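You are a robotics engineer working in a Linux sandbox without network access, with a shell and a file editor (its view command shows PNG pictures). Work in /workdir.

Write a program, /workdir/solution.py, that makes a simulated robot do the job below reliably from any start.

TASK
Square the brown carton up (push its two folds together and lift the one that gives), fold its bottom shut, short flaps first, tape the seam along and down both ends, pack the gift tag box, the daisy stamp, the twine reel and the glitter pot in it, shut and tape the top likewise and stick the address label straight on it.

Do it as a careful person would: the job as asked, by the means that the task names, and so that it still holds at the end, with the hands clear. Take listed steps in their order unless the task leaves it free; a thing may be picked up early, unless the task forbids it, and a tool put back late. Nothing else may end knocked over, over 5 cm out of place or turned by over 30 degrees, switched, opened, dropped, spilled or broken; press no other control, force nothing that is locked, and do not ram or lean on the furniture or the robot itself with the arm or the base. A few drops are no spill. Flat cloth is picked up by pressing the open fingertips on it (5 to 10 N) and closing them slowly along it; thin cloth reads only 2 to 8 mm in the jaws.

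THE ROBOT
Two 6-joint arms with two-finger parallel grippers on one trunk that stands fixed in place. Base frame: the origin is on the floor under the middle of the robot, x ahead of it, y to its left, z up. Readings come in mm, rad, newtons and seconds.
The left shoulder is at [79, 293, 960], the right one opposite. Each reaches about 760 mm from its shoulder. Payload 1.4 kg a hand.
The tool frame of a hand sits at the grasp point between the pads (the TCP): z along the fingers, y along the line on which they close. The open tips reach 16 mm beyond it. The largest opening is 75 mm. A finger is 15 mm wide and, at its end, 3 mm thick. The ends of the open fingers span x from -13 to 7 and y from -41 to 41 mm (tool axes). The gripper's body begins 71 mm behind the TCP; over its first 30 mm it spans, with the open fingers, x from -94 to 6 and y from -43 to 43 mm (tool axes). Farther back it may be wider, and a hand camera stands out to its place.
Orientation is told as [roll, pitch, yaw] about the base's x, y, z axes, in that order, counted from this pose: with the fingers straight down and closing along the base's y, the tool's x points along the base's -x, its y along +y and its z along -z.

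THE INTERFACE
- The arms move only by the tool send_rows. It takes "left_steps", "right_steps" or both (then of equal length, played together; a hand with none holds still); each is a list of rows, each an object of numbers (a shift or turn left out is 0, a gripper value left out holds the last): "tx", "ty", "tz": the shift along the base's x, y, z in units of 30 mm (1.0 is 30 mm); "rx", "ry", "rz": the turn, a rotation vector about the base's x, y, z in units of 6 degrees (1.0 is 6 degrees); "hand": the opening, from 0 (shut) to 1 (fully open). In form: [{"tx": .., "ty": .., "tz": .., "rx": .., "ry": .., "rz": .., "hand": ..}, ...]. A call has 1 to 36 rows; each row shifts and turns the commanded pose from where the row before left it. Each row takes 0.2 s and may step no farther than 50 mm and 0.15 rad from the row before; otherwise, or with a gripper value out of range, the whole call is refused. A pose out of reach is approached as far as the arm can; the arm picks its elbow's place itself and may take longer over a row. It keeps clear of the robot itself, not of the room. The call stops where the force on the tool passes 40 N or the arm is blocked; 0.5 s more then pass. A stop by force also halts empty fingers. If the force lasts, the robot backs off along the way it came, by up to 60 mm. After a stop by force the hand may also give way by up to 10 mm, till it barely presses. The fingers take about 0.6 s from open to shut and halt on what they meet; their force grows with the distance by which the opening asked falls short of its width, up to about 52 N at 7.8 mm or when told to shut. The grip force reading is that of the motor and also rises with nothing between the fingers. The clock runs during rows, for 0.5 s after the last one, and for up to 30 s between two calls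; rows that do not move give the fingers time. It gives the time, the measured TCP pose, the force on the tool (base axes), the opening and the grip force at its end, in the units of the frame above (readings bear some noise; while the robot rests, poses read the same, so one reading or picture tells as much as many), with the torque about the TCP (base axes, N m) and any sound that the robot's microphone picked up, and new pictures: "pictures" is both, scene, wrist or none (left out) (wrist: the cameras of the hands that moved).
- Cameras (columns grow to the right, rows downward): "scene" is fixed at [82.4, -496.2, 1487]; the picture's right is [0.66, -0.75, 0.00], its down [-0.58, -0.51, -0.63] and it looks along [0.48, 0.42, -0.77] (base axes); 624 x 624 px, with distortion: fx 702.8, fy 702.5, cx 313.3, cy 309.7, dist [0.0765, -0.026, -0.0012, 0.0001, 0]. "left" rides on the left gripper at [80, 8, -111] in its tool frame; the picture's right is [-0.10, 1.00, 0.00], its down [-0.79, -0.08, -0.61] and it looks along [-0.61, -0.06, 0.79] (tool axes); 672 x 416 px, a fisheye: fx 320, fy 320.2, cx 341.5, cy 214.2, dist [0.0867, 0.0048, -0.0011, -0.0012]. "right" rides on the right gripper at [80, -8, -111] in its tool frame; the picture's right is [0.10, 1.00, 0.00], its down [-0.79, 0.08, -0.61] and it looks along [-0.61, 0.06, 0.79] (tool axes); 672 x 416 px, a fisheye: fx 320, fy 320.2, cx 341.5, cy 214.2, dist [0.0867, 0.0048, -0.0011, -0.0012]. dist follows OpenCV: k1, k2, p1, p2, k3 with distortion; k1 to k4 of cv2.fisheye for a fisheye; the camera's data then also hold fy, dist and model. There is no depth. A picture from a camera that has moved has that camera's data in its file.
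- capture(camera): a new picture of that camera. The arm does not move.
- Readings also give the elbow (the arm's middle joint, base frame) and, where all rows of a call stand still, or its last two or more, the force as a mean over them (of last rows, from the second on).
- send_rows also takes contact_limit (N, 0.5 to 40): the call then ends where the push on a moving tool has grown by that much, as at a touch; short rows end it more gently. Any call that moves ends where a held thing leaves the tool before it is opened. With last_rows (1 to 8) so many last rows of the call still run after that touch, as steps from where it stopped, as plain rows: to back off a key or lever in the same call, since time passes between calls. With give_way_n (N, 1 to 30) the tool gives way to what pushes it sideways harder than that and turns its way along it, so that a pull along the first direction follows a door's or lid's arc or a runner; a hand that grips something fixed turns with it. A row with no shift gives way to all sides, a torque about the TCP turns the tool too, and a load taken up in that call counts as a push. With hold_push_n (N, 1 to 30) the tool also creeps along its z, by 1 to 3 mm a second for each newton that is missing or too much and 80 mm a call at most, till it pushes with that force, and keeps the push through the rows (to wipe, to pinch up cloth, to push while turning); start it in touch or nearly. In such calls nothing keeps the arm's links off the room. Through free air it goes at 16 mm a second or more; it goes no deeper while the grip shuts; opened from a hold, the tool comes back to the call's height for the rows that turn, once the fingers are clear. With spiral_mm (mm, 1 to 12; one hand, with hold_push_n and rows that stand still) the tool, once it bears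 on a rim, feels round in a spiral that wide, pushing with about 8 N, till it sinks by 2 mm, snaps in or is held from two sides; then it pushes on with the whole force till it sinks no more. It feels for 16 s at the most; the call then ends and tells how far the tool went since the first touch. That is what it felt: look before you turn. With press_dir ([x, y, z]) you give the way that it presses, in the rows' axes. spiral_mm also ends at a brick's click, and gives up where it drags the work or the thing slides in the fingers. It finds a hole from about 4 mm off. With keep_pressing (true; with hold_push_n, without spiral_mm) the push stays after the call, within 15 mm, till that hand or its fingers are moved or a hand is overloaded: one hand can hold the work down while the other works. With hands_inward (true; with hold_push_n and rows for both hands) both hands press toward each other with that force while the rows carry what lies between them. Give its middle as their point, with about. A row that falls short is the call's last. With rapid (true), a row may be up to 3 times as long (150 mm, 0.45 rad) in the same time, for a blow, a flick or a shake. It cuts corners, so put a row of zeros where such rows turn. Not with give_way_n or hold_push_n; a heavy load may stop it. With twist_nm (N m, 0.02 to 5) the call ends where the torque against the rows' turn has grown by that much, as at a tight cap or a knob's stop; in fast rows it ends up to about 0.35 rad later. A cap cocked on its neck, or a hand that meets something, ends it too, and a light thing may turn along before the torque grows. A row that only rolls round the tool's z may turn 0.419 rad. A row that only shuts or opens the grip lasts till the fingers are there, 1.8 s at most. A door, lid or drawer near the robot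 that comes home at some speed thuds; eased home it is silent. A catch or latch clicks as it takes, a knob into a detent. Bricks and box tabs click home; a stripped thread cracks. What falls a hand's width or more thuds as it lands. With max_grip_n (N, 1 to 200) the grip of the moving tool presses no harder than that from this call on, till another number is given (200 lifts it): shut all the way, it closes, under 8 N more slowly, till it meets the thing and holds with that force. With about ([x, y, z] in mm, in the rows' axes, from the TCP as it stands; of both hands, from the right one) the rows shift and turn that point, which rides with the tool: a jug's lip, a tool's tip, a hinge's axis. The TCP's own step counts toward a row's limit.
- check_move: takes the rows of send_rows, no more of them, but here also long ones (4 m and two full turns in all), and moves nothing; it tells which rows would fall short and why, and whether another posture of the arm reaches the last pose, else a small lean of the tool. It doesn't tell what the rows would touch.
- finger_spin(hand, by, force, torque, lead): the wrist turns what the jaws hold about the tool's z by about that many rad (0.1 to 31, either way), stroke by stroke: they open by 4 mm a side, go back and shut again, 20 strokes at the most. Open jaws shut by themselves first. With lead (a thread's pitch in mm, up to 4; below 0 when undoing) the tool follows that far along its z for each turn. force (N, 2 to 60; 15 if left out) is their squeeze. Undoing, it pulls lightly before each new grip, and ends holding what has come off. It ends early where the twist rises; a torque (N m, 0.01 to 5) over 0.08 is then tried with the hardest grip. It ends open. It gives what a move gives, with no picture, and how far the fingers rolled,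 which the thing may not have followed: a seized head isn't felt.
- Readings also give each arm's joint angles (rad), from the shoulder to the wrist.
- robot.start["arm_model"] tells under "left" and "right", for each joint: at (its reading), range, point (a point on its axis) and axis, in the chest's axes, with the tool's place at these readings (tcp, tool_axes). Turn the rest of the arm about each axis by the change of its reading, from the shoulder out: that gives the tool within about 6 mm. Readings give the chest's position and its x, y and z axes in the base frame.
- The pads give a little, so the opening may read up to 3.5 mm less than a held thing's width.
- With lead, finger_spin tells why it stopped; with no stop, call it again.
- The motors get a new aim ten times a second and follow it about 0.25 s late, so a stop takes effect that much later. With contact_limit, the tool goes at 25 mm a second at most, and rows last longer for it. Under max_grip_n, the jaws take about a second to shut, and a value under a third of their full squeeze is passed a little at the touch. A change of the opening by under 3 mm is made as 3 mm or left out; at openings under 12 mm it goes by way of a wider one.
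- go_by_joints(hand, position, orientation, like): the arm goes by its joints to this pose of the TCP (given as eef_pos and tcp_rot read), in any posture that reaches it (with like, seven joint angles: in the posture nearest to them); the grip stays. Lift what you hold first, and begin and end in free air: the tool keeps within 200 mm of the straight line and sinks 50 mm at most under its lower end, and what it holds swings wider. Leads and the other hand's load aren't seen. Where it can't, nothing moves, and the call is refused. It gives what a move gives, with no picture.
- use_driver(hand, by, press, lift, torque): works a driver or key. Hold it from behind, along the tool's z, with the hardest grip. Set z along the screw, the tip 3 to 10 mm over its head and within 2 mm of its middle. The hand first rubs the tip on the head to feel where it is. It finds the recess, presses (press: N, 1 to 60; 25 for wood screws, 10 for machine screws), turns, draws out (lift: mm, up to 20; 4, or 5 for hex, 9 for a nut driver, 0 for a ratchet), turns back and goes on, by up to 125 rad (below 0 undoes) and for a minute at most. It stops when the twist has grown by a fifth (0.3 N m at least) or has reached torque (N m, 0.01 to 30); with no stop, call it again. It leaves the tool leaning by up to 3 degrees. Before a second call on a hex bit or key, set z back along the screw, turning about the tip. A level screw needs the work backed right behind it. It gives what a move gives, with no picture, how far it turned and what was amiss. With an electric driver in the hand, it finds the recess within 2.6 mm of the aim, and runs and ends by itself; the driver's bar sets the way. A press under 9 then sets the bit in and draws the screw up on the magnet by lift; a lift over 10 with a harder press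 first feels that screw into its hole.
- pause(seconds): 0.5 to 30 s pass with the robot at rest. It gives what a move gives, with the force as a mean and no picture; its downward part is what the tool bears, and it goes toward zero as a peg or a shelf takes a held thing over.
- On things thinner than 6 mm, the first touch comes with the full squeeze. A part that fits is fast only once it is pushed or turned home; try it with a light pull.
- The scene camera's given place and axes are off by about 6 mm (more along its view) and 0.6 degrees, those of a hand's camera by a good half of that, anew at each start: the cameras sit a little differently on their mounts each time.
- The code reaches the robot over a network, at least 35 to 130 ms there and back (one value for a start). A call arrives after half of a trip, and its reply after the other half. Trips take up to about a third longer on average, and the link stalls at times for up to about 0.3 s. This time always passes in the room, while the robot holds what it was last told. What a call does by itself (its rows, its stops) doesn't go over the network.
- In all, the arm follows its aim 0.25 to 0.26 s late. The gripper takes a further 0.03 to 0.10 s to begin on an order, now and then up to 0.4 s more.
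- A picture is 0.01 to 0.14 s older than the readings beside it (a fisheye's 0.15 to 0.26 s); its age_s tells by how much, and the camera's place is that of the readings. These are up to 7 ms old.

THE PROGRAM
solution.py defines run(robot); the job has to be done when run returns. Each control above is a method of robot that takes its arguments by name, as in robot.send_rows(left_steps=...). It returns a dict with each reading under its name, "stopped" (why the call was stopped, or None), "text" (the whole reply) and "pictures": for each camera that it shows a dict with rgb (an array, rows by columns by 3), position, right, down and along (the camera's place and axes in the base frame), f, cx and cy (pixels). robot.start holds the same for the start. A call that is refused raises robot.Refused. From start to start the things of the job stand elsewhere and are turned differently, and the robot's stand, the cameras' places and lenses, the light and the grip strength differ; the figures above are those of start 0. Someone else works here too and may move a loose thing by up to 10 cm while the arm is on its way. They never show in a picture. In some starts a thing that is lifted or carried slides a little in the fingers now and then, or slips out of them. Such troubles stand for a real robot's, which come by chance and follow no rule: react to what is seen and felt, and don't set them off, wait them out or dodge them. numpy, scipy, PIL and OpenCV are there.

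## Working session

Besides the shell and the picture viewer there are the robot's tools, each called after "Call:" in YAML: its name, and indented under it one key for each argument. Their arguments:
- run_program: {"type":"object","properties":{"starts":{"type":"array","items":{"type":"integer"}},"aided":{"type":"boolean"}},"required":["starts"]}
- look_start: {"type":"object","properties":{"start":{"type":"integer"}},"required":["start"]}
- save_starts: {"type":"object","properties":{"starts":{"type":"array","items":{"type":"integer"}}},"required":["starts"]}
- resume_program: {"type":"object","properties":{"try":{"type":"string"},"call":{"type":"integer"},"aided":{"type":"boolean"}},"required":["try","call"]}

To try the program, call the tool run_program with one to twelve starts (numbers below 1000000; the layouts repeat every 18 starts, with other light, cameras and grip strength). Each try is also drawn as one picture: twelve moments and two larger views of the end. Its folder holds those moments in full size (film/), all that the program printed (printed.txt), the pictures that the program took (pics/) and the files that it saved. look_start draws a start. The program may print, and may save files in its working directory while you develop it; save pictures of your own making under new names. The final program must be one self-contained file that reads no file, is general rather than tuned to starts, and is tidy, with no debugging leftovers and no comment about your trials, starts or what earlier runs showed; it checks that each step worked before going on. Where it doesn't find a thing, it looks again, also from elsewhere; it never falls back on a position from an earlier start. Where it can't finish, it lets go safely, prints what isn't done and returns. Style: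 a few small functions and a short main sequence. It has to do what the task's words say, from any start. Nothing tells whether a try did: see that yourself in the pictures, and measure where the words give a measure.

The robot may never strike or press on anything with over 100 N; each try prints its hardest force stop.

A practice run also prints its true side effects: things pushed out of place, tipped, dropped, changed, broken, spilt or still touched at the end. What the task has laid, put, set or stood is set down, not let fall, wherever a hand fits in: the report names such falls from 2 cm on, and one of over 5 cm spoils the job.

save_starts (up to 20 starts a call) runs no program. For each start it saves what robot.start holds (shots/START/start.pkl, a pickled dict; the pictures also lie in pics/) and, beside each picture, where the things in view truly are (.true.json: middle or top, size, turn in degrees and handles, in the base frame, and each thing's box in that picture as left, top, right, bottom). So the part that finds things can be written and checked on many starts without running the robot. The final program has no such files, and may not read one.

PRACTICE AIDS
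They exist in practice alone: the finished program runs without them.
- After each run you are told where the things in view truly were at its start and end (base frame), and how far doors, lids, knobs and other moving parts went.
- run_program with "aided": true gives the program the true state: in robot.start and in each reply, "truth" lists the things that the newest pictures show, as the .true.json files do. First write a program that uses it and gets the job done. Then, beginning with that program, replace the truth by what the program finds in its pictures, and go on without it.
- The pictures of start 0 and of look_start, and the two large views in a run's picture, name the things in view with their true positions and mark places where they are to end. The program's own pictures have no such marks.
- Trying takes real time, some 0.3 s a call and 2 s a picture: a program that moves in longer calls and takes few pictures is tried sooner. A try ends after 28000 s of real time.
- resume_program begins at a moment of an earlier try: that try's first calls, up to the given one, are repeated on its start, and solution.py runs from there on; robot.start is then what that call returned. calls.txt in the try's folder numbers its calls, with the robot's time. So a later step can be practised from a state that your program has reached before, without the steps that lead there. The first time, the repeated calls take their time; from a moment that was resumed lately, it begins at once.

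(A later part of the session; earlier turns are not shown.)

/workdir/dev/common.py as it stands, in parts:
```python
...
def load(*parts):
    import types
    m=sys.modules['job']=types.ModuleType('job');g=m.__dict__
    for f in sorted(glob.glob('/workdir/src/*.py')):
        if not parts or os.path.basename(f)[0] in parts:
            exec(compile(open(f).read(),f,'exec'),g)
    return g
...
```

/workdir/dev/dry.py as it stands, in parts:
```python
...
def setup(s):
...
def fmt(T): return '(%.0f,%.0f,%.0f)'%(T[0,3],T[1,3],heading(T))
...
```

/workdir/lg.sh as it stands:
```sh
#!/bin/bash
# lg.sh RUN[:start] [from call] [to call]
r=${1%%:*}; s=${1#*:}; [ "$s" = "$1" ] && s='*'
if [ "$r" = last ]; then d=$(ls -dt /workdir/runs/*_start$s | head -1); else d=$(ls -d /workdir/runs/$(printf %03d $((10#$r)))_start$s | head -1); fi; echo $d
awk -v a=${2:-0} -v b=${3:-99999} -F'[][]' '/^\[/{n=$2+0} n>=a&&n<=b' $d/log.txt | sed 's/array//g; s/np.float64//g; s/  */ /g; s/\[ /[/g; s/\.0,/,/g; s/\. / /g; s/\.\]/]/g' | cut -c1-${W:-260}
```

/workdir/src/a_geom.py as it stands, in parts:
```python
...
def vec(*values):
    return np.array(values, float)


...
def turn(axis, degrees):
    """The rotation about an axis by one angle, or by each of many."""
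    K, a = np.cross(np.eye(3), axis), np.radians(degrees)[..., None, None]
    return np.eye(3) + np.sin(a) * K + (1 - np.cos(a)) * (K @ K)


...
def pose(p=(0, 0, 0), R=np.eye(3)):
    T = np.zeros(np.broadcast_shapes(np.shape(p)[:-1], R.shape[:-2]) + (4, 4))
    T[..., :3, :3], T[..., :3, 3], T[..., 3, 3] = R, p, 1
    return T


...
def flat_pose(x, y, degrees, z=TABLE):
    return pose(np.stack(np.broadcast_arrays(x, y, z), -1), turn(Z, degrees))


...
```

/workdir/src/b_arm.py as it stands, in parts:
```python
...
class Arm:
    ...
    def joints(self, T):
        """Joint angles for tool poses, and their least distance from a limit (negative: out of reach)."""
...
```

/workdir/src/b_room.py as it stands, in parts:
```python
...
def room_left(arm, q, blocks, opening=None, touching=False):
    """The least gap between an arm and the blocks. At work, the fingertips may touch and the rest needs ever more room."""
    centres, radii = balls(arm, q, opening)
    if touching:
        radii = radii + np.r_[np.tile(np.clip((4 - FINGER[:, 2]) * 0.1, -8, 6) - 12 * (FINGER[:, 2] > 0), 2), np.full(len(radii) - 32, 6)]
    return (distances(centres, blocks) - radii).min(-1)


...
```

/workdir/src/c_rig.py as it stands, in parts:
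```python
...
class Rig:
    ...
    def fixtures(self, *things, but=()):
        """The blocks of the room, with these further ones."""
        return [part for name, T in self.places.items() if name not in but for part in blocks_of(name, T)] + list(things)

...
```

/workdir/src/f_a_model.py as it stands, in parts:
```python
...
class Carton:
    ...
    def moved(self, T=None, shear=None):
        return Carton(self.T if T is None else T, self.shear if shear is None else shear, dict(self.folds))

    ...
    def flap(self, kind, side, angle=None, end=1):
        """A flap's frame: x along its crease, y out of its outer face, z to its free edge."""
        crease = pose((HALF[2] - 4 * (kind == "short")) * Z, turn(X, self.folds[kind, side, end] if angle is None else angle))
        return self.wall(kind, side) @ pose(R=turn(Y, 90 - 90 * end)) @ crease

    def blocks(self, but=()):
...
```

```bash
cd /workdir; for s in 18 19 21 22 26 27 28 31 33 35; do echo "== $s: $(grep '=====' runs/101_start$s/log.txt | tail -1)"; grep "TROUBLE\|CRASH" runs/101_start$s/log.txt | sed 's/(the readings.*one//; s/; the commanded.*one//' | cut -c1-190; done;  for s in 36 37 40 41 43 45 46 49 50 51; do echo "== $s: $(grep '=====' runs/102_start$s/log.txt | tail -1)"; grep "TROUBLE\|CRASH" runs/102_start$s/log.txt | sed 's/(the readings.*one//; s/; the commanded.*one//' | cut -c1-190; done
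```

```text
== 18: [975] ===== put the tape gun back
[537] TROUBLE a hand was stopped: stopped in row 5 (right hand): the held thing left the tool persist/pack_goods/pack/pick/move/go/expect
== 19: [260] ===== fold the bottom's long flaps
[126] TROUBLE a hand was stopped: out of reach persist/square_up/square/pinch/approach/travel/go/expect
[311] TROUBLE a hand was stopped: stopped in row 20 (left hand): the arm was blocked persist/fold_longs/fold_both_longs/bend/go/expect
[326] TROUBLE the fingers missed the flap persist/fold_longs/shift/hold/pinch/expect
[334] TROUBLE there is no place where the hands can do the work persist/fold_longs/rehearsed/rehearsed
[342] TROUBLE there is no place where the hands can do the work persist/fold_longs/rehearsed/rehearsed
== 21: [991] ===== put the tape gun back
[124] TROUBLE a hand was stopped: out of reach persist/square_up/square/pinch/approach/travel/go/expect
== 22: [70] ===== open the carton
[113] TROUBLE the carton is not to be seen as it should stand persist/erect/locate/expect
[122] TROUBLE the carton is not to be seen as it should stand persist/erect/locate/expect
[131] TROUBLE the carton is not to be seen as it should stand persist/erect/locate/expect
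[140] TROUBLE the carton is not to be seen as it should stand persist/erect/locate/expect
== 26: [897] ===== put the tape gun back
[104] TROUBLE a hand was stopped: out of reach persist/square_up/square/pinch/approach/travel/go/expect
== 27: [121] ===== square it
[124] TROUBLE a hand was stopped: out of reach persist/square_up/square/pinch/approach/travel/go/expect
[137] TROUBLE a hand was stopped: out of reach persist/square_up/square/pinch/approach/travel/go/expect
[151] TROUBLE a hand was stopped: out of reach persist/square_up/square/pinch/approach/travel/go/expect
[165] TROUBLE a hand was stopped: out of reach persist/square_up/square/pinch/approach/travel/go/expect
== 28: [720] ===== fold the top's long flaps
[123] TROUBLE a hand was stopped: out of reach persist/square_up/square/pinch/approach/travel/go/expect
[721] TROUBLE there is no place where the hands can do the work persist/fold_longs/rehearsed/rehearsed
[729] TROUBLE there is no place where the hands can do the work persist/fold_longs/rehearsed/rehearsed
[737] TROUBLE there is no place where the hands can do the work persist/fold_longs/rehearsed/rehearsed
[745] TROUBLE there is no place where the hands can do the work persist/fold_longs/rehearsed/rehearsed
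== 31: [457] ===== fold the bottom's short flaps
[159] TROUBLE the carton's folds did not give persist/erect/open_up/expect
[257] TROUBLE the carton's folds did not give persist/erect/open_up/expect
[364] TROUBLE the carton's folds did not give persist/erect/open_up/expect
[473] TROUBLE the carton is not to be seen as it should stand persist/fold_shorts/shift/locate/expect
[482] TROUBLE the carton is not to be seen as it should stand persist/fold_shorts/locate/expect
== 33: [376] ===== tape the bottom
[105] TROUBLE a hand was stopped: stopped in row 4 (left hand): the force on the tool passed its limit at 40 N  persist/erect/open_up/advance/go/expect
[123] TROUBLE a hand was stopped: stopped in row 5 (left hand): the force on the tool passed its limit at 40 N  persist/erect/open_up/advance/go/expect
[163] TROUBLE a hand was stopped: out of reach persist/square_up/square/pinch/approach/travel/go/expect
[484] TROUBLE the carton is not to be seen as it should stand persist/tape_end/locate/expect
[493] TROUBLE the carton is not to be seen as it should stand persist/tape_end/locate/expect
== 35: [918] ===== put the tape gun back
== 36: [947] ===== put the tape gun back
== 37: [254] ===== fold the bottom's long flaps
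[319] TROUBLE a long flap sprang back persist/fold_longs/expect
[367] TROUBLE a long flap sprang back persist/fold_longs/expect
[422] TROUBLE a long flap sprang back persist/fold_longs/expect
[473] TROUBLE a long flap sprang back persist/fold_longs/expect
[522] TROUBLE a long flap sprang back persist/fold_longs/expect
== 40: [1010] ===== fold the top's long flaps
[158] TROUBLE a hand was stopped: stopped in row 6 (left hand): the force on the tool passed its limit at 40 N  persist/erect/open_up/advance/go/expect
[248] TROUBLE a hand was stopped: stopped in row 4 (right hand): the force on the tool passed its limit at 40 N  persist/erect/open_up/move/go/expect
[1058] TROUBLE a long flap sprang back persist/fold_longs/expect
[1073] TROUBLE the fingers missed the flap persist/fold_longs/shift/hold/pinch/expect
[1088] TROUBLE the fingers missed the flap persist/fold_longs/shift/hold/pinch/expect
== 41: [270] ===== fold the bottom's short flaps
[121] TROUBLE a hand has lost its work persist/erect/lay_out/drag_flat/work/expect
[335] TROUBLE a hand was stopped at work: stopped in row 2 (right hand): the arm was blocked persist/fold_shorts/fold_both_shorts/fold_down/work/expect
[380] TROUBLE a hand was stopped at work: stopped in row 1 (right hand): the arm was blocked persist/fold_shorts/fold_both_shorts/fold_down/work/expect
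[410] TROUBLE the right hand cannot get at its work persist/fold_shorts/fold_both_shorts/fold_down/sweep/adopt
[462] TROUBLE a hand has lost its work persist/fold_shorts/fold_both_shorts/fold_down/work/expect
== 43: [246] ===== fold the bottom's long flaps
[312] TROUBLE a long flap sprang back persist/fold_longs/expect
[367] TROUBLE a long flap sprang back persist/fold_longs/expect
[418] TROUBLE a long flap sprang back persist/fold_longs/expect
[432] TROUBLE the fingers missed the flap persist/fold_longs/shift/hold/pinch/expect
[484] TROUBLE a long flap sprang back persist/fold_longs/expect
== 45: [242] ===== fold the bottom's long flaps
[309] TROUBLE a long flap sprang back persist/fold_longs/expect
[364] TROUBLE a long flap sprang back persist/fold_longs/expect
[415] TROUBLE a long flap sprang back persist/fold_longs/expect
[467] TROUBLE a long flap sprang back persist/fold_longs/expect
[513] TROUBLE a hand has lost its work persist/fold_longs/fold_both_longs/press_long/work/expect
== 46: [941] ===== put the tape gun back
[118] TROUBLE the fingers missed the flap persist/stand/stand_up/pinch/expect
[888] TROUBLE the label is not on the carton persist/stick_label/expect
== 49: [295] ===== fold the bottom's long flaps
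[228] TROUBLE a hand has lost its work persist/fold_shorts/fold_both_shorts/fold_down/work/expect
[333] TROUBLE a hand was stopped: stopped in row 6 (right hand): the held thing left the tool persist/fold_longs/ready_gun/swing_gun/go/expect
[367] TROUBLE a hand was stopped: stopped in row 5 (right hand): the held thing left the tool persist/fold_longs/ready_gun/swing_gun/go/expect
[376] TROUBLE there is no place where the hands can do the work persist/fold_longs/rehearsed/rehearsed
[384] TROUBLE there is no place where the hands can do the work persist/fold_longs/rehearsed/rehearsed
== 50: [333] ===== fold the bottom's short flaps
[58] TROUBLE the right arm could not be measured against the mat persist/calibrate/expect
[119] TROUBLE the right arm could not be measured against the mat persist/calibrate/expect
[213] TROUBLE a hand has lost its work persist/erect/lay_out/drag_flat/work/expect
[395] TROUBLE a hand has lost its work persist/fold_shorts/fold_both_shorts/fold_down/work/expect
[440] TROUBLE a hand has lost its work persist/fold_shorts/fold_both_shorts/fold_down/work/expect
== 51: [1004] ===== tape the top
[425] TROUBLE the tape does not cover the seam persist/tape_end/expect
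[644] TROUBLE the right hand cannot get at its work persist/pack_goods/pack/pick/reach_for/<lambda>/adopt
[1114] TROUBLE the tape does not cover the seam persist/tape_end/expect
[1193] TROUBLE a hand was stopped: stopped in row 9 (left hand): the force on the tool passed its limit at 40 N  persist/tape_end/run_tape/tape/steady/press_top/go/expect
[1234] TROUBLE the carton is not to be seen as it should stand persist/tape_end/locate/expect
```

```bash
cd /workdir; W=170 ./lg.sh 101:19 260 330 | grep -v "fit\|approach" | cut -c1-170 | head -40; sed -n '305,312p' runs/101_start19/trace.txt | cut -c1-330; for s in 18 21 26 35 28 33; do echo == $s;  W=150 ./lg.sh 101:$s | sed -n "/long flaps/,/tape the/p" | grep "bent\|pressed\|located" | cut -c1-150; done
```

```text
/workdir/runs/101_start19
[260] located [400.7 -83.8 867 ] shear -1.0 moved [2.1 0.6] err [1.7 23.5 1 ] -0.3 tilt 90 flaps [111 87 0 0] lb87 bb-5 rb86 lw87
[260] CHECKPOINT 6 t 543.2 real 1125 cpu 128
[260] ===== fold the bottom's long flaps
[261] located [400.6 -83.9 867 ] shear -1.0 moved [0.1 0 ] err [1.7 23.5 1 ] -0.3 tilt 90 flaps [111 87 0 0] lb87 bb-5 rb86 lw87
[261] rehearsed trial [0] 1.3
[261] plan left 104.9 11.3 fold_longs/shift/hold
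[268] pinched [2.6]
[270] [380 -205 866] -39.0 90 lb86 rb86 lw87 l [0.6 1.8 -4.4] [0 0 0]
[274] located [431.4 -122.6 867 ] shear -1.5 moved [4.1 1.9] err [1.1 24.4 1 ] -0.4 tilt 90 flaps [111 87 0 0] bb-3 lb86 rb86 lw87
[275] plan right 101.4 8.4 fold_longs/ready_gun/swing_gun/take_gun/reach_for/way_to
[278] find gun hand score 0.66 moved [1.6 1.3] err [-1.6 20.9] 0.1
[280] gun width 21.8 3.7339017324456864e-16
[290] find gun scene score 0.83 moved [4.3 0.4]
[290] plan left 106.9 6.9 fold_longs/fold_both_longs/bend
[296] pinched [2.6]
[299] [380 -205 866] -40.0 90 lb87 bb56 rb88 lw89 bent
[304] located [430.2 -124.2 867 ] shear -0.3 moved [2 1.4] err [0.7 24 1 ] -0.9 tilt 90 flaps [111 87 33 0] lb87 bb31 rb87 lw89
[304] plan left -0.9 -0.9 fold_longs/fold_both_longs/bend
[310] pinched [2.6]
[311] STOPPED stopped in row 20 (left hand): the arm was blocked; the commanded pose is now the measured one fold_longs/fold_both_longs/bend
[311] TROUBLE a hand was stopped: stopped in row 20 (left hand): the arm was blocked; the commanded pose is now the measured one persist/fold_longs/fold_both_longs/bend/g
[312] [380 -212 876] -41.0 93 lb88 fb52 bb30 rb86 lw89 trouble
[319] located [435.4 -119.9 867 ] shear -0.1 moved [6.8 8.8] err [0.9 23.5 1 ] -0.6 tilt 90 flaps [111 87 33 0] 
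[319] rehearsed trial [20] -1.4
[319] plan left 102.6 9.0 fold_longs/shift/hold
[326] pinched [0.0]
[326] TROUBLE the fingers missed the flap persist/fold_longs/shift/hold/pinch/expect
[327] [376 -193 866] -49.0 90 fb24 lb86 bb30 rb86 lw89 trouble
305 t=634.7 send_rows [('left_steps', 3)] fold_longs/fold_both_longs/bend/pinch/grip stopped=None L [366.0, -30.0, 965.6] F[2.3, -2.1, -1.3] w33.7 
306 t=638.1 send_rows [('left_steps', 12)] fold_longs/fold_both_longs/bend/pinch/approach/travel stopped=None L [286.0, -114.2, 986.8] F[-2.5, 3.4, -0.8] w33.7 
307 t=639.0 send_rows [('left_steps', 1)] fold_longs/fold_both_longs/bend/pinch/approach/travel/move stopped=None L [288.9, -116.2, 987.0] F[-0.2, 0.3, -0.1] w33.7 
308 t=639.0 capture [('camera', 'scene')] fold_longs/fold_both_longs/bend/pinch/approach/look stopped=None  
309 t=641.4 send_rows [('left_steps', 5)] fold_longs/fold_both_longs/bend/pinch stopped=None L [318.4, -141.5, 970.6] F[-4.2, 5.7, -0.6] w33.7 
310 t=643.1 send_rows [('left_steps', 5)] fold_longs/fold_both_longs/bend/pinch/grip stopped=None L [318.6, -141.9, 971.0] F[-1.5, 3.6, -0.7] w2.6 
311 t=648.4 send_rows [('left_steps', 20)] fold_longs/fold_both_longs/bend stopped=stopped in row 20 (left hand): the arm was blocked; the commanded pose is now the measured one L [352.6, -108.1, 949.9] F[-0.7, 0.3, 0.4] w2.6 stops so far: 1 | stopped in row 20 (left hand): the arm was blocked; the commanded pose is now the meas
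312 t=648.4 capture [('camera', 'scene')] troubled/snap/look stopped=None  
== 18
[216] located [410.8 -75.7 867 ] shear -1.0 moved [0.6 0.1] err [6.8 8.9 1 ] -0.5 tilt 90 flaps [111 93 0 0] lb89 bb-3 rb89 lw87
[227] located [455.2 -112.6 867 ] shear -1.8 moved [5 1.5] err [7.8 10.5 1 ] -0.2 tilt 90 flaps [111 93 0 0] lb89 bb-3 rb89 lw87
[255] [395 -180 866] -40.0 90 lb89 bb56 rb89 lw88 bent
[260] located [455.6 -113.1 867 ] shear -1.6 moved [0.6 1 ] err [7.4 9.6 1 ] -0.2 tilt 90 flaps [111 93 33 0] lb89 bb30 rb88 lw88
[269] [396 -180 866] -41.0 90 lb89 fb55 bb30 rb88 lw88 bent
[274] located [455.6 -113.1 867 ] shear -1.1 moved [0.1 0.3] err [7.7 8.5 1 ] 0.4 tilt 90 flaps [111 93 33 24] lb89 fb30 bb30 rb88 lw88
[297] [400 -178 866] -41.0 90 fb90 bb90 lb90 rb90 ft-2 bt6 lw89 pressed
[301] located [456.3 -113.6 867 ] shear -0.7 moved [0.8 0.1] err [7.5 7.9 1 ] 0.3 tilt 90 flaps [111 93 54 54] 
[755] located [401.9 -81.4 793 ] shear 4.4 moved [0.3 0 ] err [5 8.9 1 ] -0.7 tilt 90 flaps [90 81 0 0] lb90 bb90 fb90 lt92 rt83 lw87
[766] located [495.1 -164.9 793 ] shear 3.0 moved [6.1 1.7] err [6.1 9.7 1 ] -0.7 tilt 90 flaps [90 81 0 0] lb90 fb90 bb90 lt92 rt83 lw87
[775] [542 -121 792] -49.0 90 lb90 fb90 bb90 lt92 ft55 rt86 lw87 bent
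[780] located [492.3 -164.6 793 ] shear 3.2 moved [2.8 1.6] err [6.7 9.6 1 ] -0.3 tilt 90 flaps [90 81 33 0] lb90 fb90 bb90 lt92 ft30 rt83 lw87
[791] [547 -126 793] -50.0 90 lb90 bb90 fb90 lt92 bt55 ft30 rt88 lw89 bent
[796] located [495.8 -166.5 793 ] shear 1.6 moved [3.9 0.3] err [5.8 9.8 1 ] -0.6 tilt 90 flaps [90 81 33 27] lb90 bb90 fb90 lt92 bt30 ft30 rt85 lw89
[820] [547 -125 792] -49.0 90 fb90 bb90 lb90 ft90 bt90 lt92 rt92 lw89 pressed
[824] located [497.7 -165.7 793 ] shear 1.3 moved [2 0.8] err [6.3 9.1 1 ] 0.2 tilt 90 flaps [90 81 51 54] 
== 21
[256] located [399.3 -89.5 867 ] shear -1.2 moved [0.1 0 ] err [-1.8 1.1 1 ] -1.0 tilt 90 flaps [102 93 0 0] lb86 rb93 lw87
[268] located [452.4 -122.6 867 ] shear -1.4 moved [2 1.3] err [-2.5 0.9 1 ] -1.2 tilt 90 flaps [102 93 0 0] lb86 rb93 lw87
[294] [403 -181 866] -39.0 90 lb86 bb56 rb89 lw88 bent
[299] located [451.3 -123.4 867 ] shear -1.4 moved [1.4 0.8] err [-2.5 1.9 1 ] -1.0 tilt 90 flaps [102 93 33 0] lb86 bb31 rb88 lw87
[307] [400 -183 866] -41.0 90 lb88 fb56 bb31 rb87 lw89 bent
[312] located [450.1 -123.8 867 ] shear -0.4 moved [1.3 1.4] err [-3.1 1.9 1 ] -1.4 tilt 90 flaps [102 93 33 21] lb87 fb30 bb31 rb87 lw89
[337] [406 -179 866] -41.0 90 fb90 bb90 lb90 rb90 ft-5 bt9 lw89 pressed
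[341] located [452.2 -123.2 867 ] shear 0.0 moved [2.2 0.3] err [-3.9 1.4 1 ] -1.7 tilt 90 flaps [102 93 54 54] 
[781] located [404.7 -92.2 793 ] shear 2.3 moved [0.1 0 ] err [-2.8 -0.5 1 ] -1.2 tilt 90 flaps [84 87 0 0] lb90 bb90 fb90 lt86 rt88 lw89
[793] located [472 -96.9 793 ] shear 2.0 moved [2.2 0.7] err [-2.7 -0.3 1 ] -0.2 tilt 90 flaps [84 87 0 0] lb90 bb90 fb90 lt86 rt88 lw89
[802] [519 -35 792] -37.0 90 lb90 fb90 bb90 lt88 ft56 rt88 lw89 bent
[807] located [470 -98 793] shear 2.0 moved [2.3 1 ] err [-2.6 -0.1 1 ] -1.3 tilt 90 flaps [84 87 30 0] lb90 fb90 bb90 lt86 ft31 rt88 lw89
[819] [518 -36 793] -38.0 90 lb90 bb90 fb90 lt87 bt55 ft31 rt88 lw89 bent
[824] located [470.7 -97.2 793 ] shear 2.0 moved [1.1 0 ] err [-1.9 -0.3 1 ] -0.3 tilt 90 flaps [84 87 30 27] lb90 bb90 fb90 lt86 bt30 ft31 rt88 lw89
[845] [517 -37 792] -38.0 90 fb90 bb90 lb90 bt90 ft90 lt90 rt90 lw89 pressed
[849] located [470.2 -97.9 793 ] shear 2.2 moved [0.9 0.2] err [-2.9 0.4 1 ] -1.1 tilt 90 flaps [84 87 54 54] 
== 26
[238] located [413.9 -120 867 ] shear -1.1 moved [0.4 0 ] err [-0.9 8.8 1 ] -0.1 tilt 90 flaps [111 90 0 0] lb91 rb88 lw87
[249] located [453.3 -123.6 867 ] shear -1.2 moved [0.2 1.6] err [0.3 10.1 1 ] -0.5 tilt 90 flaps [111 90 0 0] lb91 rb88 lw87
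[277] [402 -187 866] -42.0 90 lb91 bb56 rb89 bt2 lw88 bent
[282] located [454.2 -120.9 867 ] shear -1.2 moved [2.9 1.7] err [-0.5 10.4 1 ] -0.2 tilt 90 flaps [111 90 33 0] lb91 bb31 rb88 lw87
[291] [400 -189 867] -44.0 90 lb91 fb55 bb30 rb87 lw88 bent
[296] located [454.6 -123.3 867 ] shear -0.2 moved [2.5 1.9] err [-0 10.8 1 ] -0.1 tilt 90 flaps [111 90 33 27] lb91 fb30 bb30 rb87 lw88
[316] [406 -188 866] -44.0 90 fb90 bb90 lb91 rb91 bt6 ft-3 lw90 pressed
[320] located [455.1 -124.1 867 ] shear 0.2 moved [1 0.3] err [0.1 10.3 1 ] 0.1 tilt 90 flaps [111 90 51 54] lb91 lw89
[687] located [405.4 -123.6 793 ] shear 2.2 moved [0.2 0 ] err [-1.9 10.3 1 ] 0.5 tilt 90 flaps [90 84 0 0] lb90 bb90 lt92 rt83 lw89
[701] located [482.8 -148 793 ] shear 2.5 moved [4.6 1.9] err [-1.8 12.9 1 ] 0.4 tilt 90 flaps [90 84 0 0] lb90 bb90 fb90 lt92 rt83 lw89
[710] [537 -105 792] -46.0 90 lb90 fb90 bb90 lt92 ft56 rt87 lw89 bent
[715] located [482 -148 793] shear 2.9 moved [0.7 1.6] err [-2.3 12.9 1 ] -0.2 tilt 90 flaps [90 84 33 0] lb90 fb90 bb90 lt92 ft31 rt83 lw89
[723] [541 -109 793] -47.0 90 bb90 fb90 lt92 bt55 ft30 rt87 lw90 bent
[728] located [484 -149 793] shear 1.8 moved [2.2 1 ] err [-2.4 12.9 1 ] -0.2 tilt 90 flaps [90 84 33 24] bb90 fb90 lt92 bt30 ft30 rt85 lw90
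[750] [541 -108 792] -47.0 90 fb90 bb90 bt90 ft90 lt92 rt92 lw90 pressed
[754] located [484.3 -149.2 793 ] shear 2.1 moved [0.5 0.4] err [-2.7 13.3 1 ] 0.2 tilt 90 flaps [90 84 54 45] 
== 35
[229] located [399.2 -138.5 867 ] shear -1.1 moved [0.2 0 ] err [-10.9 1.3 1 ] -1.0 tilt 90 flaps [108 87 0 0] lb88 rb87 lw87
[240] located [452.5 -135.9 867 ] shear -1.6 moved [3.3 1.8] err [-10.2 2.3 1 ] -0.8 tilt 90 flaps [108 87 0 0] lb88 rb86 lw87
[269] [409 -198 866] -43.0 90 lb88 bb55 rb88 lw90 bent
[274] located [450.5 -139.6 867 ] shear -0.2 moved [4.2 0.9] err [-10.7 3.1 1 ] -0.7 tilt 90 flaps [108 87 30 0] lb88 bb30 rb86 lw89
[284] [409 -198 867] -43.0 90 lb88 fb56 bb30 rb87 lw89 bent
[289] located [452.9 -138.5 867 ] shear -0.4 moved [2.7 0.4] err [-10.8 1.7 1 ] -0.0 tilt 90 flaps [108 87 30 33] lb88 fb31 bb30 rb86 lw89
[313] [413 -194 866] -43.0 90 fb90 bb90 lb90 rb90 ft-2 bt3 lw89 pressed
[317] located [453.3 -137.2 867 ] shear -0.5 moved [1.4 0.1] err [-11.4 1 1 ] 0.1 tilt 90 flaps [108 87 54 54] lw89
[703] located [403.1 -131.4 793 ] shear 3.3 moved [0.1 0 ] err [-11.8 2.8 1 ] -0.1 tilt 90 flaps [93 90 0 0] lb90 lt91 rt90 lw88
[715] located [492.2 -134.5 793 ] shear 1.9 moved [2.3 0.8] err [-11.7 2.7 1 ] 0.3 tilt 90 flaps [93 90 0 0] lt91 rt90 lw88
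[724] [555 -79 792] -43.0 90 lt91 ft56 rt89 lw88 bent
[729] located [491.4 -133.7 793 ] shear 2.1 moved [1.1 0.6] err [-12 3 1] -0.3 tilt 90 flaps [93 90 33 0] bb90 lt91 ft31 rt89 lw88
[740] [555 -80 793] -43.0 90 bb90 lt91 bt55 ft31 rt89 lw88 bent
[745] located [492.8 -134.7 793 ] shear 2.0 moved [1.8 0.3] err [-11.7 3.2 1 ] -0.1 tilt 90 flaps [93 90 33 33] bb90 lt91 bt30 ft31 rt89 lw88
[767] [555 -80 792] -43.0 90 bt90 ft90 lt91 rt91 lw88 pressed
[771] located [492.7 -135.2 793 ] shear 2.0 moved [0.6 0.2] err [-11.6 2.4 1 ] -0.2 tilt 90 flaps [93 90 54 54] 
== 28
[257] located [405.1 -75.5 867 ] shear -1.2 moved [0.2 0.1] err [-3.2 -2.6 1 ] -0.5 tilt 90 flaps [87 87 0 0] lb91 rb89 lw87
[268] located [404.7 -114.1 867 ] shear -1.5 moved [4.3 1 ] err [-1.8 -2.1 1 ] 0.2 tilt 90 flaps [87 87 0 0] lb91 rb88 lw87
[294] [358 -173 866] -37.0 90 lb91 bb55 rb89 lw88 bent
[299] located [401.6 -115.6 867 ] shear -1.4 moved [3.5 1.2] err [-1.1 -2.8 1 ] -0.1 tilt 90 flaps [87 87 33 0] lb91 bb30 rb88 lw88
[308] [355 -174 866] -38.0 90 lb91 fb55 bb30 rb88 lw87 bent
[313] located [402.9 -115.3 867 ] shear -1.5 moved [1.4 0.3] err [-1.3 -2 1 ] -0.4 tilt 90 flaps [87 87 33 27] lb91 fb30 bb30 rb88 lw88
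[335] [357 -171 866] -37.0 90 fb90 bb90 lb91 rb90 lw88 pressed
[339] located [404.6 -115.7 867 ] shear -1.4 moved [1.8 0.2] err [-1.2 -4.7 1 ] 0.9 tilt 90 flaps [87 87 51 51] 
[721] located [400.7 -84.1 793 ] shear 4.4 moved [0.3 0.1] err [-3.8 -1 1 ] -0.3 tilt 90 flaps [93 81 0 0] lb90 fb90 lt91 rt82 lw87
[729] located [400.7 -84.2 793 ] shear 4.5 moved [0.1 0 ] err [-3.8 -1 1 ] -0.3 tilt 90 flaps [93 81 0 0] lt91 lw87
[737] located [400.7 -84.2 793 ] shear 4.4 moved [0 0] err [-3.8 -1 1 ] -0.3 tilt 90 flaps [93 81 0 0] lt91 lw87
[745] located [400.7 -84.1 793 ] shear 4.5 moved [0.1 0 ] err [-3.8 -0.9 1 ] -0.3 tilt 90 flaps [93 81 0 0] lt91 lw87
== 33
[294] located [403.1 -123.6 867 ] shear -1.3 moved [0.1 0 ] err [5.1 8.8 1 ] -0.5 tilt 90 flaps [105 87 0 0] lb85 rb86 lw87
[307] located [459 -126.6 867 ] shear -1.5 moved [1.8 0.9] err [4.9 9.1 1 ] -0.3 tilt 90 flaps [105 87 0 0] lb85 rb86 lw87
[333] [402 -195 866] -41.0 90 lb86 bb56 rb88 lw88 bent
[338] located [458.4 -128.2 867 ] shear -0.7 moved [1.6 1.1] err [5 9.8 1 ] -0.3 tilt 90 flaps [105 87 33 0] lb85 bb31 rb87 lw88
[347] [400 -196 866] -42.0 90 lb88 fb54 bb31 rb87 lw89 bent
[352] located [457.1 -128.9 867 ] shear -0.1 moved [1.5 0.6] err [5.7 10.1 1 ] 0.1 tilt 90 flaps [105 87 33 27] lb86 fb30 bb31 rb86 lw89
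[372] [403 -193 866] -42.0 90 fb90 bb90 lb90 rb90 bt5 ft-3 lw89 pressed
[376] located [458.4 -127.6 867 ] shear -0.3 moved [1.9 0.8] err [5.6 9.9 1 ] -0.1 tilt 90 flaps [105 87 54 54] lw89
```

```bash
cd /workdir/dev; cat > t100.py <<'E'
from dry import *
for s,(x,y,h) in ((1,(10,30,52)),(10,(20,40,55)),(10,(30,10,39)),(0,(-100,70,57)),(13,(-160,-30,25))):
  rig=setup(13); vars(rig).update(pickle.load(open(f'/tmp/dry_13_11.pkl','rb')))
  o=setup(s); rig.mat=o.mat; rig.places={k:v for k,v in o.places.items() if k in rig.places}
  carton=rig.carton; carton.T=rig.mat@flat_pose(x,y,h,53); kind,side='long',-1; first=0
  carton.folds['long',1,1]=0
  for last in (56,45):
    angles, folded = vec(first, first, 20, 40, last, 32, 32), carton.moved()
    folded.folds[kind, side, 1] = angles
    places = list(itertools.product(range(-60, 61, 30), range(-50, 51, 10), [61]))
    places += [(end * along, end * yaw, height) for end, along, yaw, height in itertools.product((1, -1), (92, 100), range(0, 101, 5), (50, 61, 68))]
    opts=[(along,yaw,height,roll) for along, yaw, height in places for roll in (0, 180)]
    grips = np.array([pose((along, 0, height), turn(Y, yaw) @ turn(X, 180) @ turn(Z, roll)) for along, yaw, height,roll in opts])
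    paths = carton.flap(kind, side, angles) @ grips[:, None] @ pose(-np.r_[38, np.zeros(5), 38][:, None] * Z)
    for arm in rig.arms:
        q,m=arm.joints(paths); jm=(m.min(1)-.04)*60
        op=np.r_[0.45, 0.45, 0, 0, 0, 0.35, 0.35]
        rc=room_left(arm,q,folded.blocks(but=[(kind, side, 1)]),op,True); rf=room_left(arm,q,rig.fixtures(),op,True)
        tot=np.minimum(jm,np.minimum(rc.min(1),rf.min(1)))
        print(s,fmt(carton.T),last,arm.side)
        for k in np.argsort(-tot)[:3]: print('    ',opts[k],'joint',((m[k]-.04)*60).round(),'carton',rc[k].round(),'fix',rf[k].min().round())
E
OMP_NUM_THREADS=1 python3 t100.py | grep -A3 "left$"
```

```text
1 (440,-121,52) 56 left
     (100, 55, 61, 0) joint [58. 62. 53. 45. 36. 48. 41.] carton [86. 60. 55. 19. -9. 41. 59.] fix -2.0
     (92, 60, 68, 0) joint [54. 60. 50. 43. 31. 46. 38.] carton [ 89.  66.  60.  22. -11.  42.  59.] fix -10.0
     (100, 55, 68, 0) joint [59. 63. 53. 45. 37. 48. 41.] carton [ 93.  67.  61.  22. -11.  43.  59.] fix -0.0
--
1 (440,-121,52) 45 left
     (100, 50, 68, 0) joint [65. 69. 58. 50. 48. 53. 47.] carton [94. 68. 62. 20.  6. 41. 56.] fix 7.0
     (100, 45, 68, 0) joint [70. 71. 64. 55. 53. 58. 53.] carton [96. 68. 62. 19.  6. 39. 54.] fix 18.0
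     (92, 55, 68, 0) joint [61. 65. 55. 47. 46. 50. 43.] carton [92. 67. 61. 20.  6. 41. 56.] fix 6.0
--
10 (400,-116,55) 56 left
     (92, 45, 68, 0) joint [64. 66. 59. 47. 41. 52. 47.] carton [ 95.  68.  62.  16. -14.  37.  52.] fix 0.0
     (100, 45, 68, 0) joint [64. 65. 58. 45. 39. 50. 45.] carton [ 96.  68.  62.  19. -14.  39.  54.] fix -5.0
     (92, 5, 50, 0) joint [-11.  -1.  23.  42.  33.  35.  29.] carton [ 83.  48.  46.  19. -14.  35.  38.] fix 38.0
--
10 (400,-116,55) 45 left
     (100, 10, 50, 0) joint [ 8. 14. 37. 52. 46. 47. 40.] carton [86. 49. 46. 16.  7. 35. 39.] fix 54.0
     (100, 15, 50, 0) joint [20. 24. 46. 54. 48. 56. 50.] carton [85. 49. 46. 15.  4. 34. 40.] fix 55.0
     (92, 15, 50, 0) joint [16. 20. 45. 54. 48. 55. 49.] carton [85. 48. 45. 15.  4. 34. 39.] fix 58.0
--
10 (410,-146,39) 56 left
     (100, 55, 61, 0) joint [50. 55. 50. 47. 43. 48. 42.] carton [86. 60. 55. 19. -9. 41. 59.] fix -5.0
     (92, 60, 68, 0) joint [47. 52. 48. 45. 36. 46. 39.] carton [ 89.  66.  60.  22. -11.  42.  59.] fix -9.0
     (100, 60, 68, 0) joint [45. 50. 46. 43. 35. 44. 37.] carton [91. 67. 61. 25. -6. 45. 63.] fix -11.0
--
10 (410,-146,39) 45 left
     (100, 10, 50, 0) joint [ 7. 12. 20. 23. 22. 22. 18.] carton [86. 49. 46. 16.  7. 35. 39.] fix 51.0
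     (100, 45, 68, 0) joint [65. 68. 63. 55. 50. 60. 57.] carton [96. 68. 62. 19.  6. 39. 54.] fix 16.0
     (100, 50, 68, 0) joint [58. 62. 57. 53. 52. 54. 50.] carton [94. 68. 62. 20.  6. 41. 56.] fix 6.0
--
0 (431,-89,57) 56 left
     (92, 55, 68, 0) joint [57. 60. 48. 39. 33. 42. 36.] carton [ 92.  67.  61.  20. -12.  41.  56.] fix -9.0
     (100, 50, 68, 0) joint [61. 64. 51. 41. 36. 45. 40.] carton [ 94.  68.  62.  20. -12.  41.  56.] fix -2.0
     (100, 55, 68, 0) joint [55. 59. 47. 37. 32. 40. 34.] carton [ 93.  67.  61.  22. -11.  43.  59.] fix -14.0
--
0 (431,-89,57) 45 left
     (100, 10, 50, 0) joint [10. 16. 36. 50. 45. 45. 38.] carton [86. 49. 46. 16.  7. 35. 39.] fix 56.0
     (92, 10, 50, 0) joint [ 6. 12. 34. 49. 45. 44. 37.] carton [86. 48. 45. 16.  7. 35. 38.] fix 53.0
     (100, 45, 68, 0) joint [66. 68. 57. 46. 44. 50. 45.] carton [96. 68. 62. 19.  6. 39. 54.] fix 11.0
--
13 (454,67,70) 56 left
     (100, 55, 68, 0) joint [37. 38. 27. 18. 14. 22. 17.] carton [ 93.  67.  61.  22. -11.  43.  59.] fix -7.0
     (92, 55, 68, 0) joint [38. 40. 29. 20. 15. 23. 19.] carton [ 92.  67.  61.  20. -12.  41.  56.] fix -3.0
     (100, 50, 68, 0) joint [43. 44. 32. 23. 17. 26. 23.] carton [ 94.  68.  62.  20. -12.  41.  56.] fix 5.0
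--
13 (454,67,70) 45 left
     (100, 5, 50, 0) joint [18. 26. 38. 47. 43. 44. 35.] carton [86. 49. 46. 19. 11. 35. 38.] fix 69.0
     (92, 5, 50, 0) joint [17. 25. 37. 46. 43. 43. 34.] carton [86. 48. 46. 19. 11. 35. 38.] fix 67.0
     (100, 0, 50, 0) joint [11. 19. 31. 38. 38. 35. 27.] carton [87. 49. 46. 23. 16. 34. 38.] fix 65.0
```

```bash
cd /workdir; for s in 46 51; do echo == $s; W=190 ./lg.sh 102:$s | awk '/===== tape the/{p=1} /===== (turn|stick)/{p=0} p' | grep -v "fit\|plan\|approach\|CHECKP\|find gun\| l \[" | sed 's/[a-z][bt]90 //g' | cut -c1-175 | head -60; done
```

```text
== 46
[338] ===== tape the bottom
[339] located [411.5 -113.7 867 ] shear 1.5 moved [0 0] err [-3.1 2.7 1 ] -1.0 tilt 90 flaps [111 87 54 54] 
[345] gun width 22.0 6.8826132308556445e-15
[368] [368 -175 866] -38.0 90 lw90 roller [0.7 -124.4 41.2] th 263 F [2.1 -0.2 -4.8] rip rip
[369] [368 -175 866] -38.0 90 lw90 wall
[370] located [412.2 -109.5 867 ] shear 0.6 moved [4.2 0.1] err [-2.4 4.5 1 ] -0.0 tilt 90 flaps [90 90 90 90] lw90
[371] [368 -175 866] -38.0 90 lw90 r [2.1 -1 1.9] [0 0 0]
[372] [368 -175 866] -38.0 90 lw90 r [-0.3 0.4 -0.8] [0.1 -0.1 0.1]
[375] [368 -175 866] -38.0 90 lw90 r [4.6 -1.9 4.4] [0.3 0.1 -1 ]
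[378] [368 -175 866] -38.0 90 lw90 r [3.4 -0.3 2.5] [1 0.3 -3.7]
[379] [368 -175 866] -38.0 90 lw90 r [0.8 1.2 1.9] [1.6 0.2 -10.6]
[379] [368 -175 866] -38.0 90 lw90 roller [-1.4 -89.1 62.1] th 256 F [3.4 -0.3 6.9] rip rip rip
[380] [368 -175 866] -38.0 90 lw90 corner
[385] [368 -175 866] -38.0 90 lw90 r [6.8 -1.6 2.1] [1.5 1.1 -9 ]
[386] [368 -175 866] -38.0 90 lw90 r [3.2 0.2 1.8] [1.3 0.9 -7.8]
[389] [368 -175 866] -38.0 90 lw90 r [5.4 1.9 2.4] [1.3 0.9 -7.7]
[392] [368 -175 866] -38.0 90 lw90 r [1 2.5 3.2] [1.6 1.4 -9.5]
[392] [368 -175 866] -38.0 90 lw90 roller [-2.5 79.2 60.8] th 233 F [2.1 -0.5 6.2] : rip rip rip rip rip rip, rip
[393] [368 -175 866] -38.0 90 lw90 along
[394] located [412.6 -109.8 867 ] shear 0.2 moved [0.5 0.3] err [-2.1 4.4 1 ] 0.2 tilt 90 flaps [90 90 90 90] lw90
[401] [368 -175 866] -38.0 90 lw90 r [2.5 2.7 4.1] [2.1 1.7 -9.8]
[404] [368 -175 866] -38.0 90 lw90 r [3.7 -1.8 4.2] [2.5 1.2 -2 ]
[407] [368 -175 866] -38.0 90 lw90 r [-1.6 -2.1 -5.8] [1.9 0.6 -1.2]
[410] [368 -175 866] -38.0 90 lw90 r [1.1 2.1 3.7] [2.7 1.1 -1.3]
[410] [368 -175 866] -38.0 90 lw90 roller [-2.4 124.1 35.3] th 225 F [-0.4 0.3 -2.9] : rip rip rip rip rip, rip rip
[413] [368 -175 866] -38.0 90 lw90 roller [-3 119.3 4.3] th 224 F [-1.8 2.5 -0.7] : rip rip rip, rip rip rip rip
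[414] [368 -175 866] -38.0 90 lw90 down
[418] [368 -175 866] -38.0 90 lw90 roller [1.1 127.9 8.2] th 255 F [-4.3 5.2 -6 ] snap
[418] sounds heard: snap
[420] [368 -175 866] -38.0 90 lw90 roller [-3.5 151.2 15.7] th 255 F [-0.4 -1 -6.5] snap
[421] [368 -175 866] -38.0 90 lw90 cut
[431] located [411.7 -110.3 867 ] shear 0.7 moved [1.1 0.3] err [-1.9 4.7 1 ] -0.1 tilt 90 flaps [90 90 90 90] 
[770] ===== tape the top
[771] located [404.1 -118.3 793 ] shear 1.7 moved [0 0] err [-5 4.3 1 ] -0.4 tilt 90 flaps [87 87 54 54] 
[782] gun width 22.0 7.387168440033152e-15
[799] [463 -68 792] -46.0 90 lw90 roller [0.7 -123.3 39.7] th 263 F [1.2 -1.5 -7.1] snap rip rip
[800] lw90 wall
[801] located [404.2 -118.4 793 ] shear 1.3 moved [0.1 0 ] flaps [90 90 90 90] lw90
[803] lw90 r [-1.7 0.5 -0.7] [-0.8 -0.5 0.3]
[804] lw90 r [0.8 0.8 1.3] [-1 -0.6 0.4]
[807] lw90 r [4.8 -1.1 3.9] [-0.2 -0.4 -1.1]
[808] lw90 r [1.9 1.3 3 ] [0.2 -0.3 -4.1]
[809] lw90 r [0.4 2.2 2.3] [0.6 -0.4 -9.1]
[809] lw90 roller [-1.8 -90.3 61.7] th 255 F [4.2 -0.5 1.5] snap rip rip rip
[810] lw90 corner
[815] lw90 r [5.3 -0.9 2.8] [0.5 0.3 -7.8]
[818] lw90 r [3.6 3.6 2.5] [1.4 1.1 -8.4]
[821] lw90 r [3.6 2.4 3.7] [1.7 1.3 -9.8]
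[822] lw90 r [0.9 1 3.3] [2.2 1.5 -12.1]
[822] lw90 roller [-1.4 79.9 60.7] th 233 F [-0.7 -3.2 7.6] rip rip rip, rip rip rip, rip
[823] [463 -68 792] -46.0 90 lw90 along
[824] located [404.2 -118.2 793 ] shear 1.8 moved [0.2 0.2] err [-4.8 4.3 1 ] -0.5 tilt 90 flaps [90 90 90 90] lw90
[830] [463 -68 792] -46.0 90 lw90 r [0.8 3.4 2.9] [-0.3 1.1 -8.7]
[833] [463 -68 792] -46.0 90 lw90 r [2.3 -4.6 1.8] [-0 0.2 -0.9]
[836] [462 -68 792] -46.0 90 lw90 r [-1.4 -1.9 -5 ] [-0.6 -0.3 0.1]
[839] [462 -68 792] -46.0 90 lw90 r [0.3 3.6 2.1] [0 -0.1 -0.4]
[839] [462 -68 792] -46.0 90 lw90 roller [-2.7 122.1 36.9] th 225 F [0.6 0.2 -1.6] rip rip, rip rip rip, rip rip
[841] [462 -68 792] -46.0 90 lw90 roller [0.4 120.3 7.3] th 224 F [-2.7 4.6 -1.3] , rip rip rip, rip rip rip rip
[842] [462 -68 792] -46.0 90 lw90 down
[846] [462 -68 792] -46.0 90 lw90 roller [4.5 128.4 10.7] th 255 F [-2.3 5 -4.1] snap
== 51
[331] ===== tape the bottom
[332] located [455.7 -127.5 867 ] shear -0.1 moved [0 0] err [0 7.7 1 ] -1.2 tilt 90 flaps [105 90 54 54] lw88
[345] gun width 22.0 0.46973767077754336
[359] [404 -188 866] -42.0 90 lb89 fb53 bb53 rb89 lw88 roller [-0.2 -121.9 37.9] th 263 F [0.3 -0.3 -7 ] rip rip
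[360] [404 -188 866] -42.0 90 lb89 fb53 bb53 rb89 lw88 wall
[362] located [456.5 -124.4 867 ] shear -0.2 moved [3.2 0.6] err [-0.7 8.2 1 ] -1.6 tilt 90 flaps [105 90 54 54] lb89 fb53 bb53 rb89 lw88
[371] [402 -190 866] -42.0 90 lw87 r [0.6 0.8 1.7] [0 0 0]
[372] [402 -190 866] -42.0 90 lw87 r [-3.1 -0.4 -2.4] [-0 0.1 0.1]
[375] [402 -190 866] -42.0 90 lw87 r [3 -2.6 0.1] [-0.2 0.1 -1.5]
[377] [402 -190 866] -42.0 90 lw87 r [0.7 2.7 -2.3] [0.8 0.7 -5.2]
[380] [402 -190 866] -42.0 90 lw87 r [-2.5 3.4 -3.4] [1.7 1.3 -10.3]
[380] [402 -190 866] -42.0 90 lw87 roller [-0.8 -93.1 67.4] th 254 F [2.8 -0.6 5.3] rip rip rip
[381] [402 -190 866] -42.0 90 lw87 corner
[386] [402 -190 866] -42.0 90 lw87 r [-3.5 4.4 -2.8] [-0.1 0.8 -7.3]
[387] [402 -190 866] -42.0 90 lw87 r [1.4 -1.9 -3.1] [-0.1 1 -6.9]
[388] [402 -190 866] -42.0 90 lw87 r [-0.9 0.1 -3.6] [0.3 1.1 -7.5]
[389] [402 -190 866] -42.0 90 lw87 r [-2.1 1.3 -2.7] [0.6 1.5 -9.6]
[389] [402 -190 866] -42.0 90 lw87 roller [0.5 77.6 66.7] th 232 F [3 -1.8 6.2] rip rip rip snap
[390] [402 -190 866] -42.0 90 lw87 along
[391] located [454.8 -126.2 867 ] shear -1.5 moved [2.5 1.7] err [0.1 8 1 ] 0.1 tilt 90 flaps [90 90 90 90] lw87
[399] [399 -192 866] -42.0 90 lw87 r [0.4 2.7 -2.4] [-0.4 0.3 -9 ]
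[400] [399 -193 866] -42.0 90 lw87 r [-0.4 -0.4 -1.4] [0.4 0.8 -2.6]
[401] [399 -193 866] -42.0 90 lw87 r [2.2 -1.5 -1.2] [0.4 0.8 -0.8]
[402] [399 -193 866] -42.0 90 lw87 r [2.6 2.1 0.8] [1.5 0.6 -1.7]
[402] [399 -193 866] -42.0 90 lw87 roller [-3.3 125 38.2] th 225 F [1.6 -0.5 0.2] rip rip rip snap rip
[406] [399 -193 866] -42.0 90 bt-2 lw88 roller [-2.3 117.5 5.2] th 223 F [-2.7 3.3 -1.6] eard: rip rip snap rip rip rip
[407] [399 -193 866] -42.0 90 bt-2 lw88 down
[411] [399 -193 866] -42.0 90 lw88 roller [5.7 126.4 15.4] th 255 F [-3.7 4.5 -4.1] snap
[411] sounds heard: snap
[412] [399 -193 866] -42.0 90 bt-2 lw88 roller [-1.5 150 16.2] th 254 F [1.7 0 -6.9] snap
[413] [399 -193 866] -42.0 90 bt-2 lw88 cut
[424] located [448.7 -127.8 867 ] shear -2.6 moved [6.3 1.2] err [-1 8.4 1 ] 1.3 tilt 90 flaps [90 90 90 90] lw88
[425] TROUBLE the tape does not cover the seam persist/tape_end/expect
[426] [397 -192 866] -42.0 90 lw88 trouble
[433] located [448.9 -127.7 867 ] shear -2.4 moved [0.2 0.2] err [-0.7 8.3 1 ] 1.1 tilt 90 flaps [90 90 90 90] lw88
[443] gun width 22.0 0.4776771576781775
[462] [402 -190 866] -39.0 90 lw88 roller [-1.1 -120.8 39.5] th 264 F [-0.1 0.1 -6.5] snap rip rip
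[463] [402 -190 866] -39.0 90 lw88 wall
[465] located [451.8 -123.2 867 ] shear -1.4 moved [5.4 1.7] err [-0.1 8.5 1 ] -0.1 tilt 90 flaps [90 90 90 90] lw88
[482] [404 -189 866] -39.0 90 lw88 r [-1.3 -0.9 3.7] [0 -0 0]
[484] [404 -189 866] -39.0 90 lw88 r [-1 -1.5 -0.9] [-0.9 -0.8 0.6]
[487] [404 -189 866] -39.0 90 lw88 r [2.3 -1.3 -2.6] [-0.6 -0.5 -1.5]
[490] [404 -189 866] -39.0 90 lw88 r [-5.2 1.4 -4.4] [-0.2 -0.1 -5.5]
[493] [404 -189 866] -39.0 90 lw88 r [-5.8 2.1 -4.4] [-0.6 -0.3 -8.4]
[493] [404 -189 866] -39.0 90 lw88 roller [2.1 -94.8 68.4] th 254 F [4.1 -0.2 6.1] snap rip rip rip
[494] [404 -189 866] -39.0 90 lw88 corner
[499] [404 -189 866] -39.0 90 lw88 r [-4.4 1.1 -4.9] [-0.5 0.3 -7.4]
[502] [404 -189 866] -39.0 90 lw88 r [-2.5 -1 -5.5] [-0.3 0.3 -6.8]
[505] [404 -189 866] -39.0 90 lw88 r [-1.6 -0.1 -4.5] [0.1 0.5 -7 ]
[508] [404 -189 866] -39.0 90 lw88 r [-4.3 2.3 -3.8] [-0.2 0.8 -8 ]
[508] [404 -189 866] -39.0 90 lw88 roller [0.9 75.2 67.8] th 231 F [0.1 -1.1 2.7] rip rip rip, rip rip rip, rip
[509] [404 -189 866] -39.0 90 lw88 along
[510] located [453.4 -122.9 867 ] shear -2.0 moved [1.7 0.7] err [-0.3 7.7 1 ] 0.6 tilt 90 flaps [90 90 90 90] lw88
[517] [403 -189 866] -39.0 90 lw88 r [-5.2 3.5 -4.1] [-1.5 0.6 -7.9]
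[520] [403 -189 866] -39.0 90 lw88 r [13 -5.6 14.3] [-0.8 -0.4 -0.9]
[523] [403 -189 866] -39.0 90 lw88 r [-2.8 -1.7 -5.4] [-1.6 -0.6 0.9]
[525] [403 -189 866] -39.0 90 lw88 r [1.2 2.2 2.3] [-1 -0.6 0.1]
[525] [403 -189 866] -39.0 90 lw88 roller [-2.5 124.1 36.7] th 225 F [0.3 0.9 -2 ] rip rip, rip rip rip, rip rip
[527] [403 -189 866] -39.0 90 lw88 roller [3.3 120.8 6.7] th 223 F [-2.8 2.2 -0.9] , rip rip rip, rip rip rip rip
[528] [403 -189 866] -39.0 90 lw88 down
```

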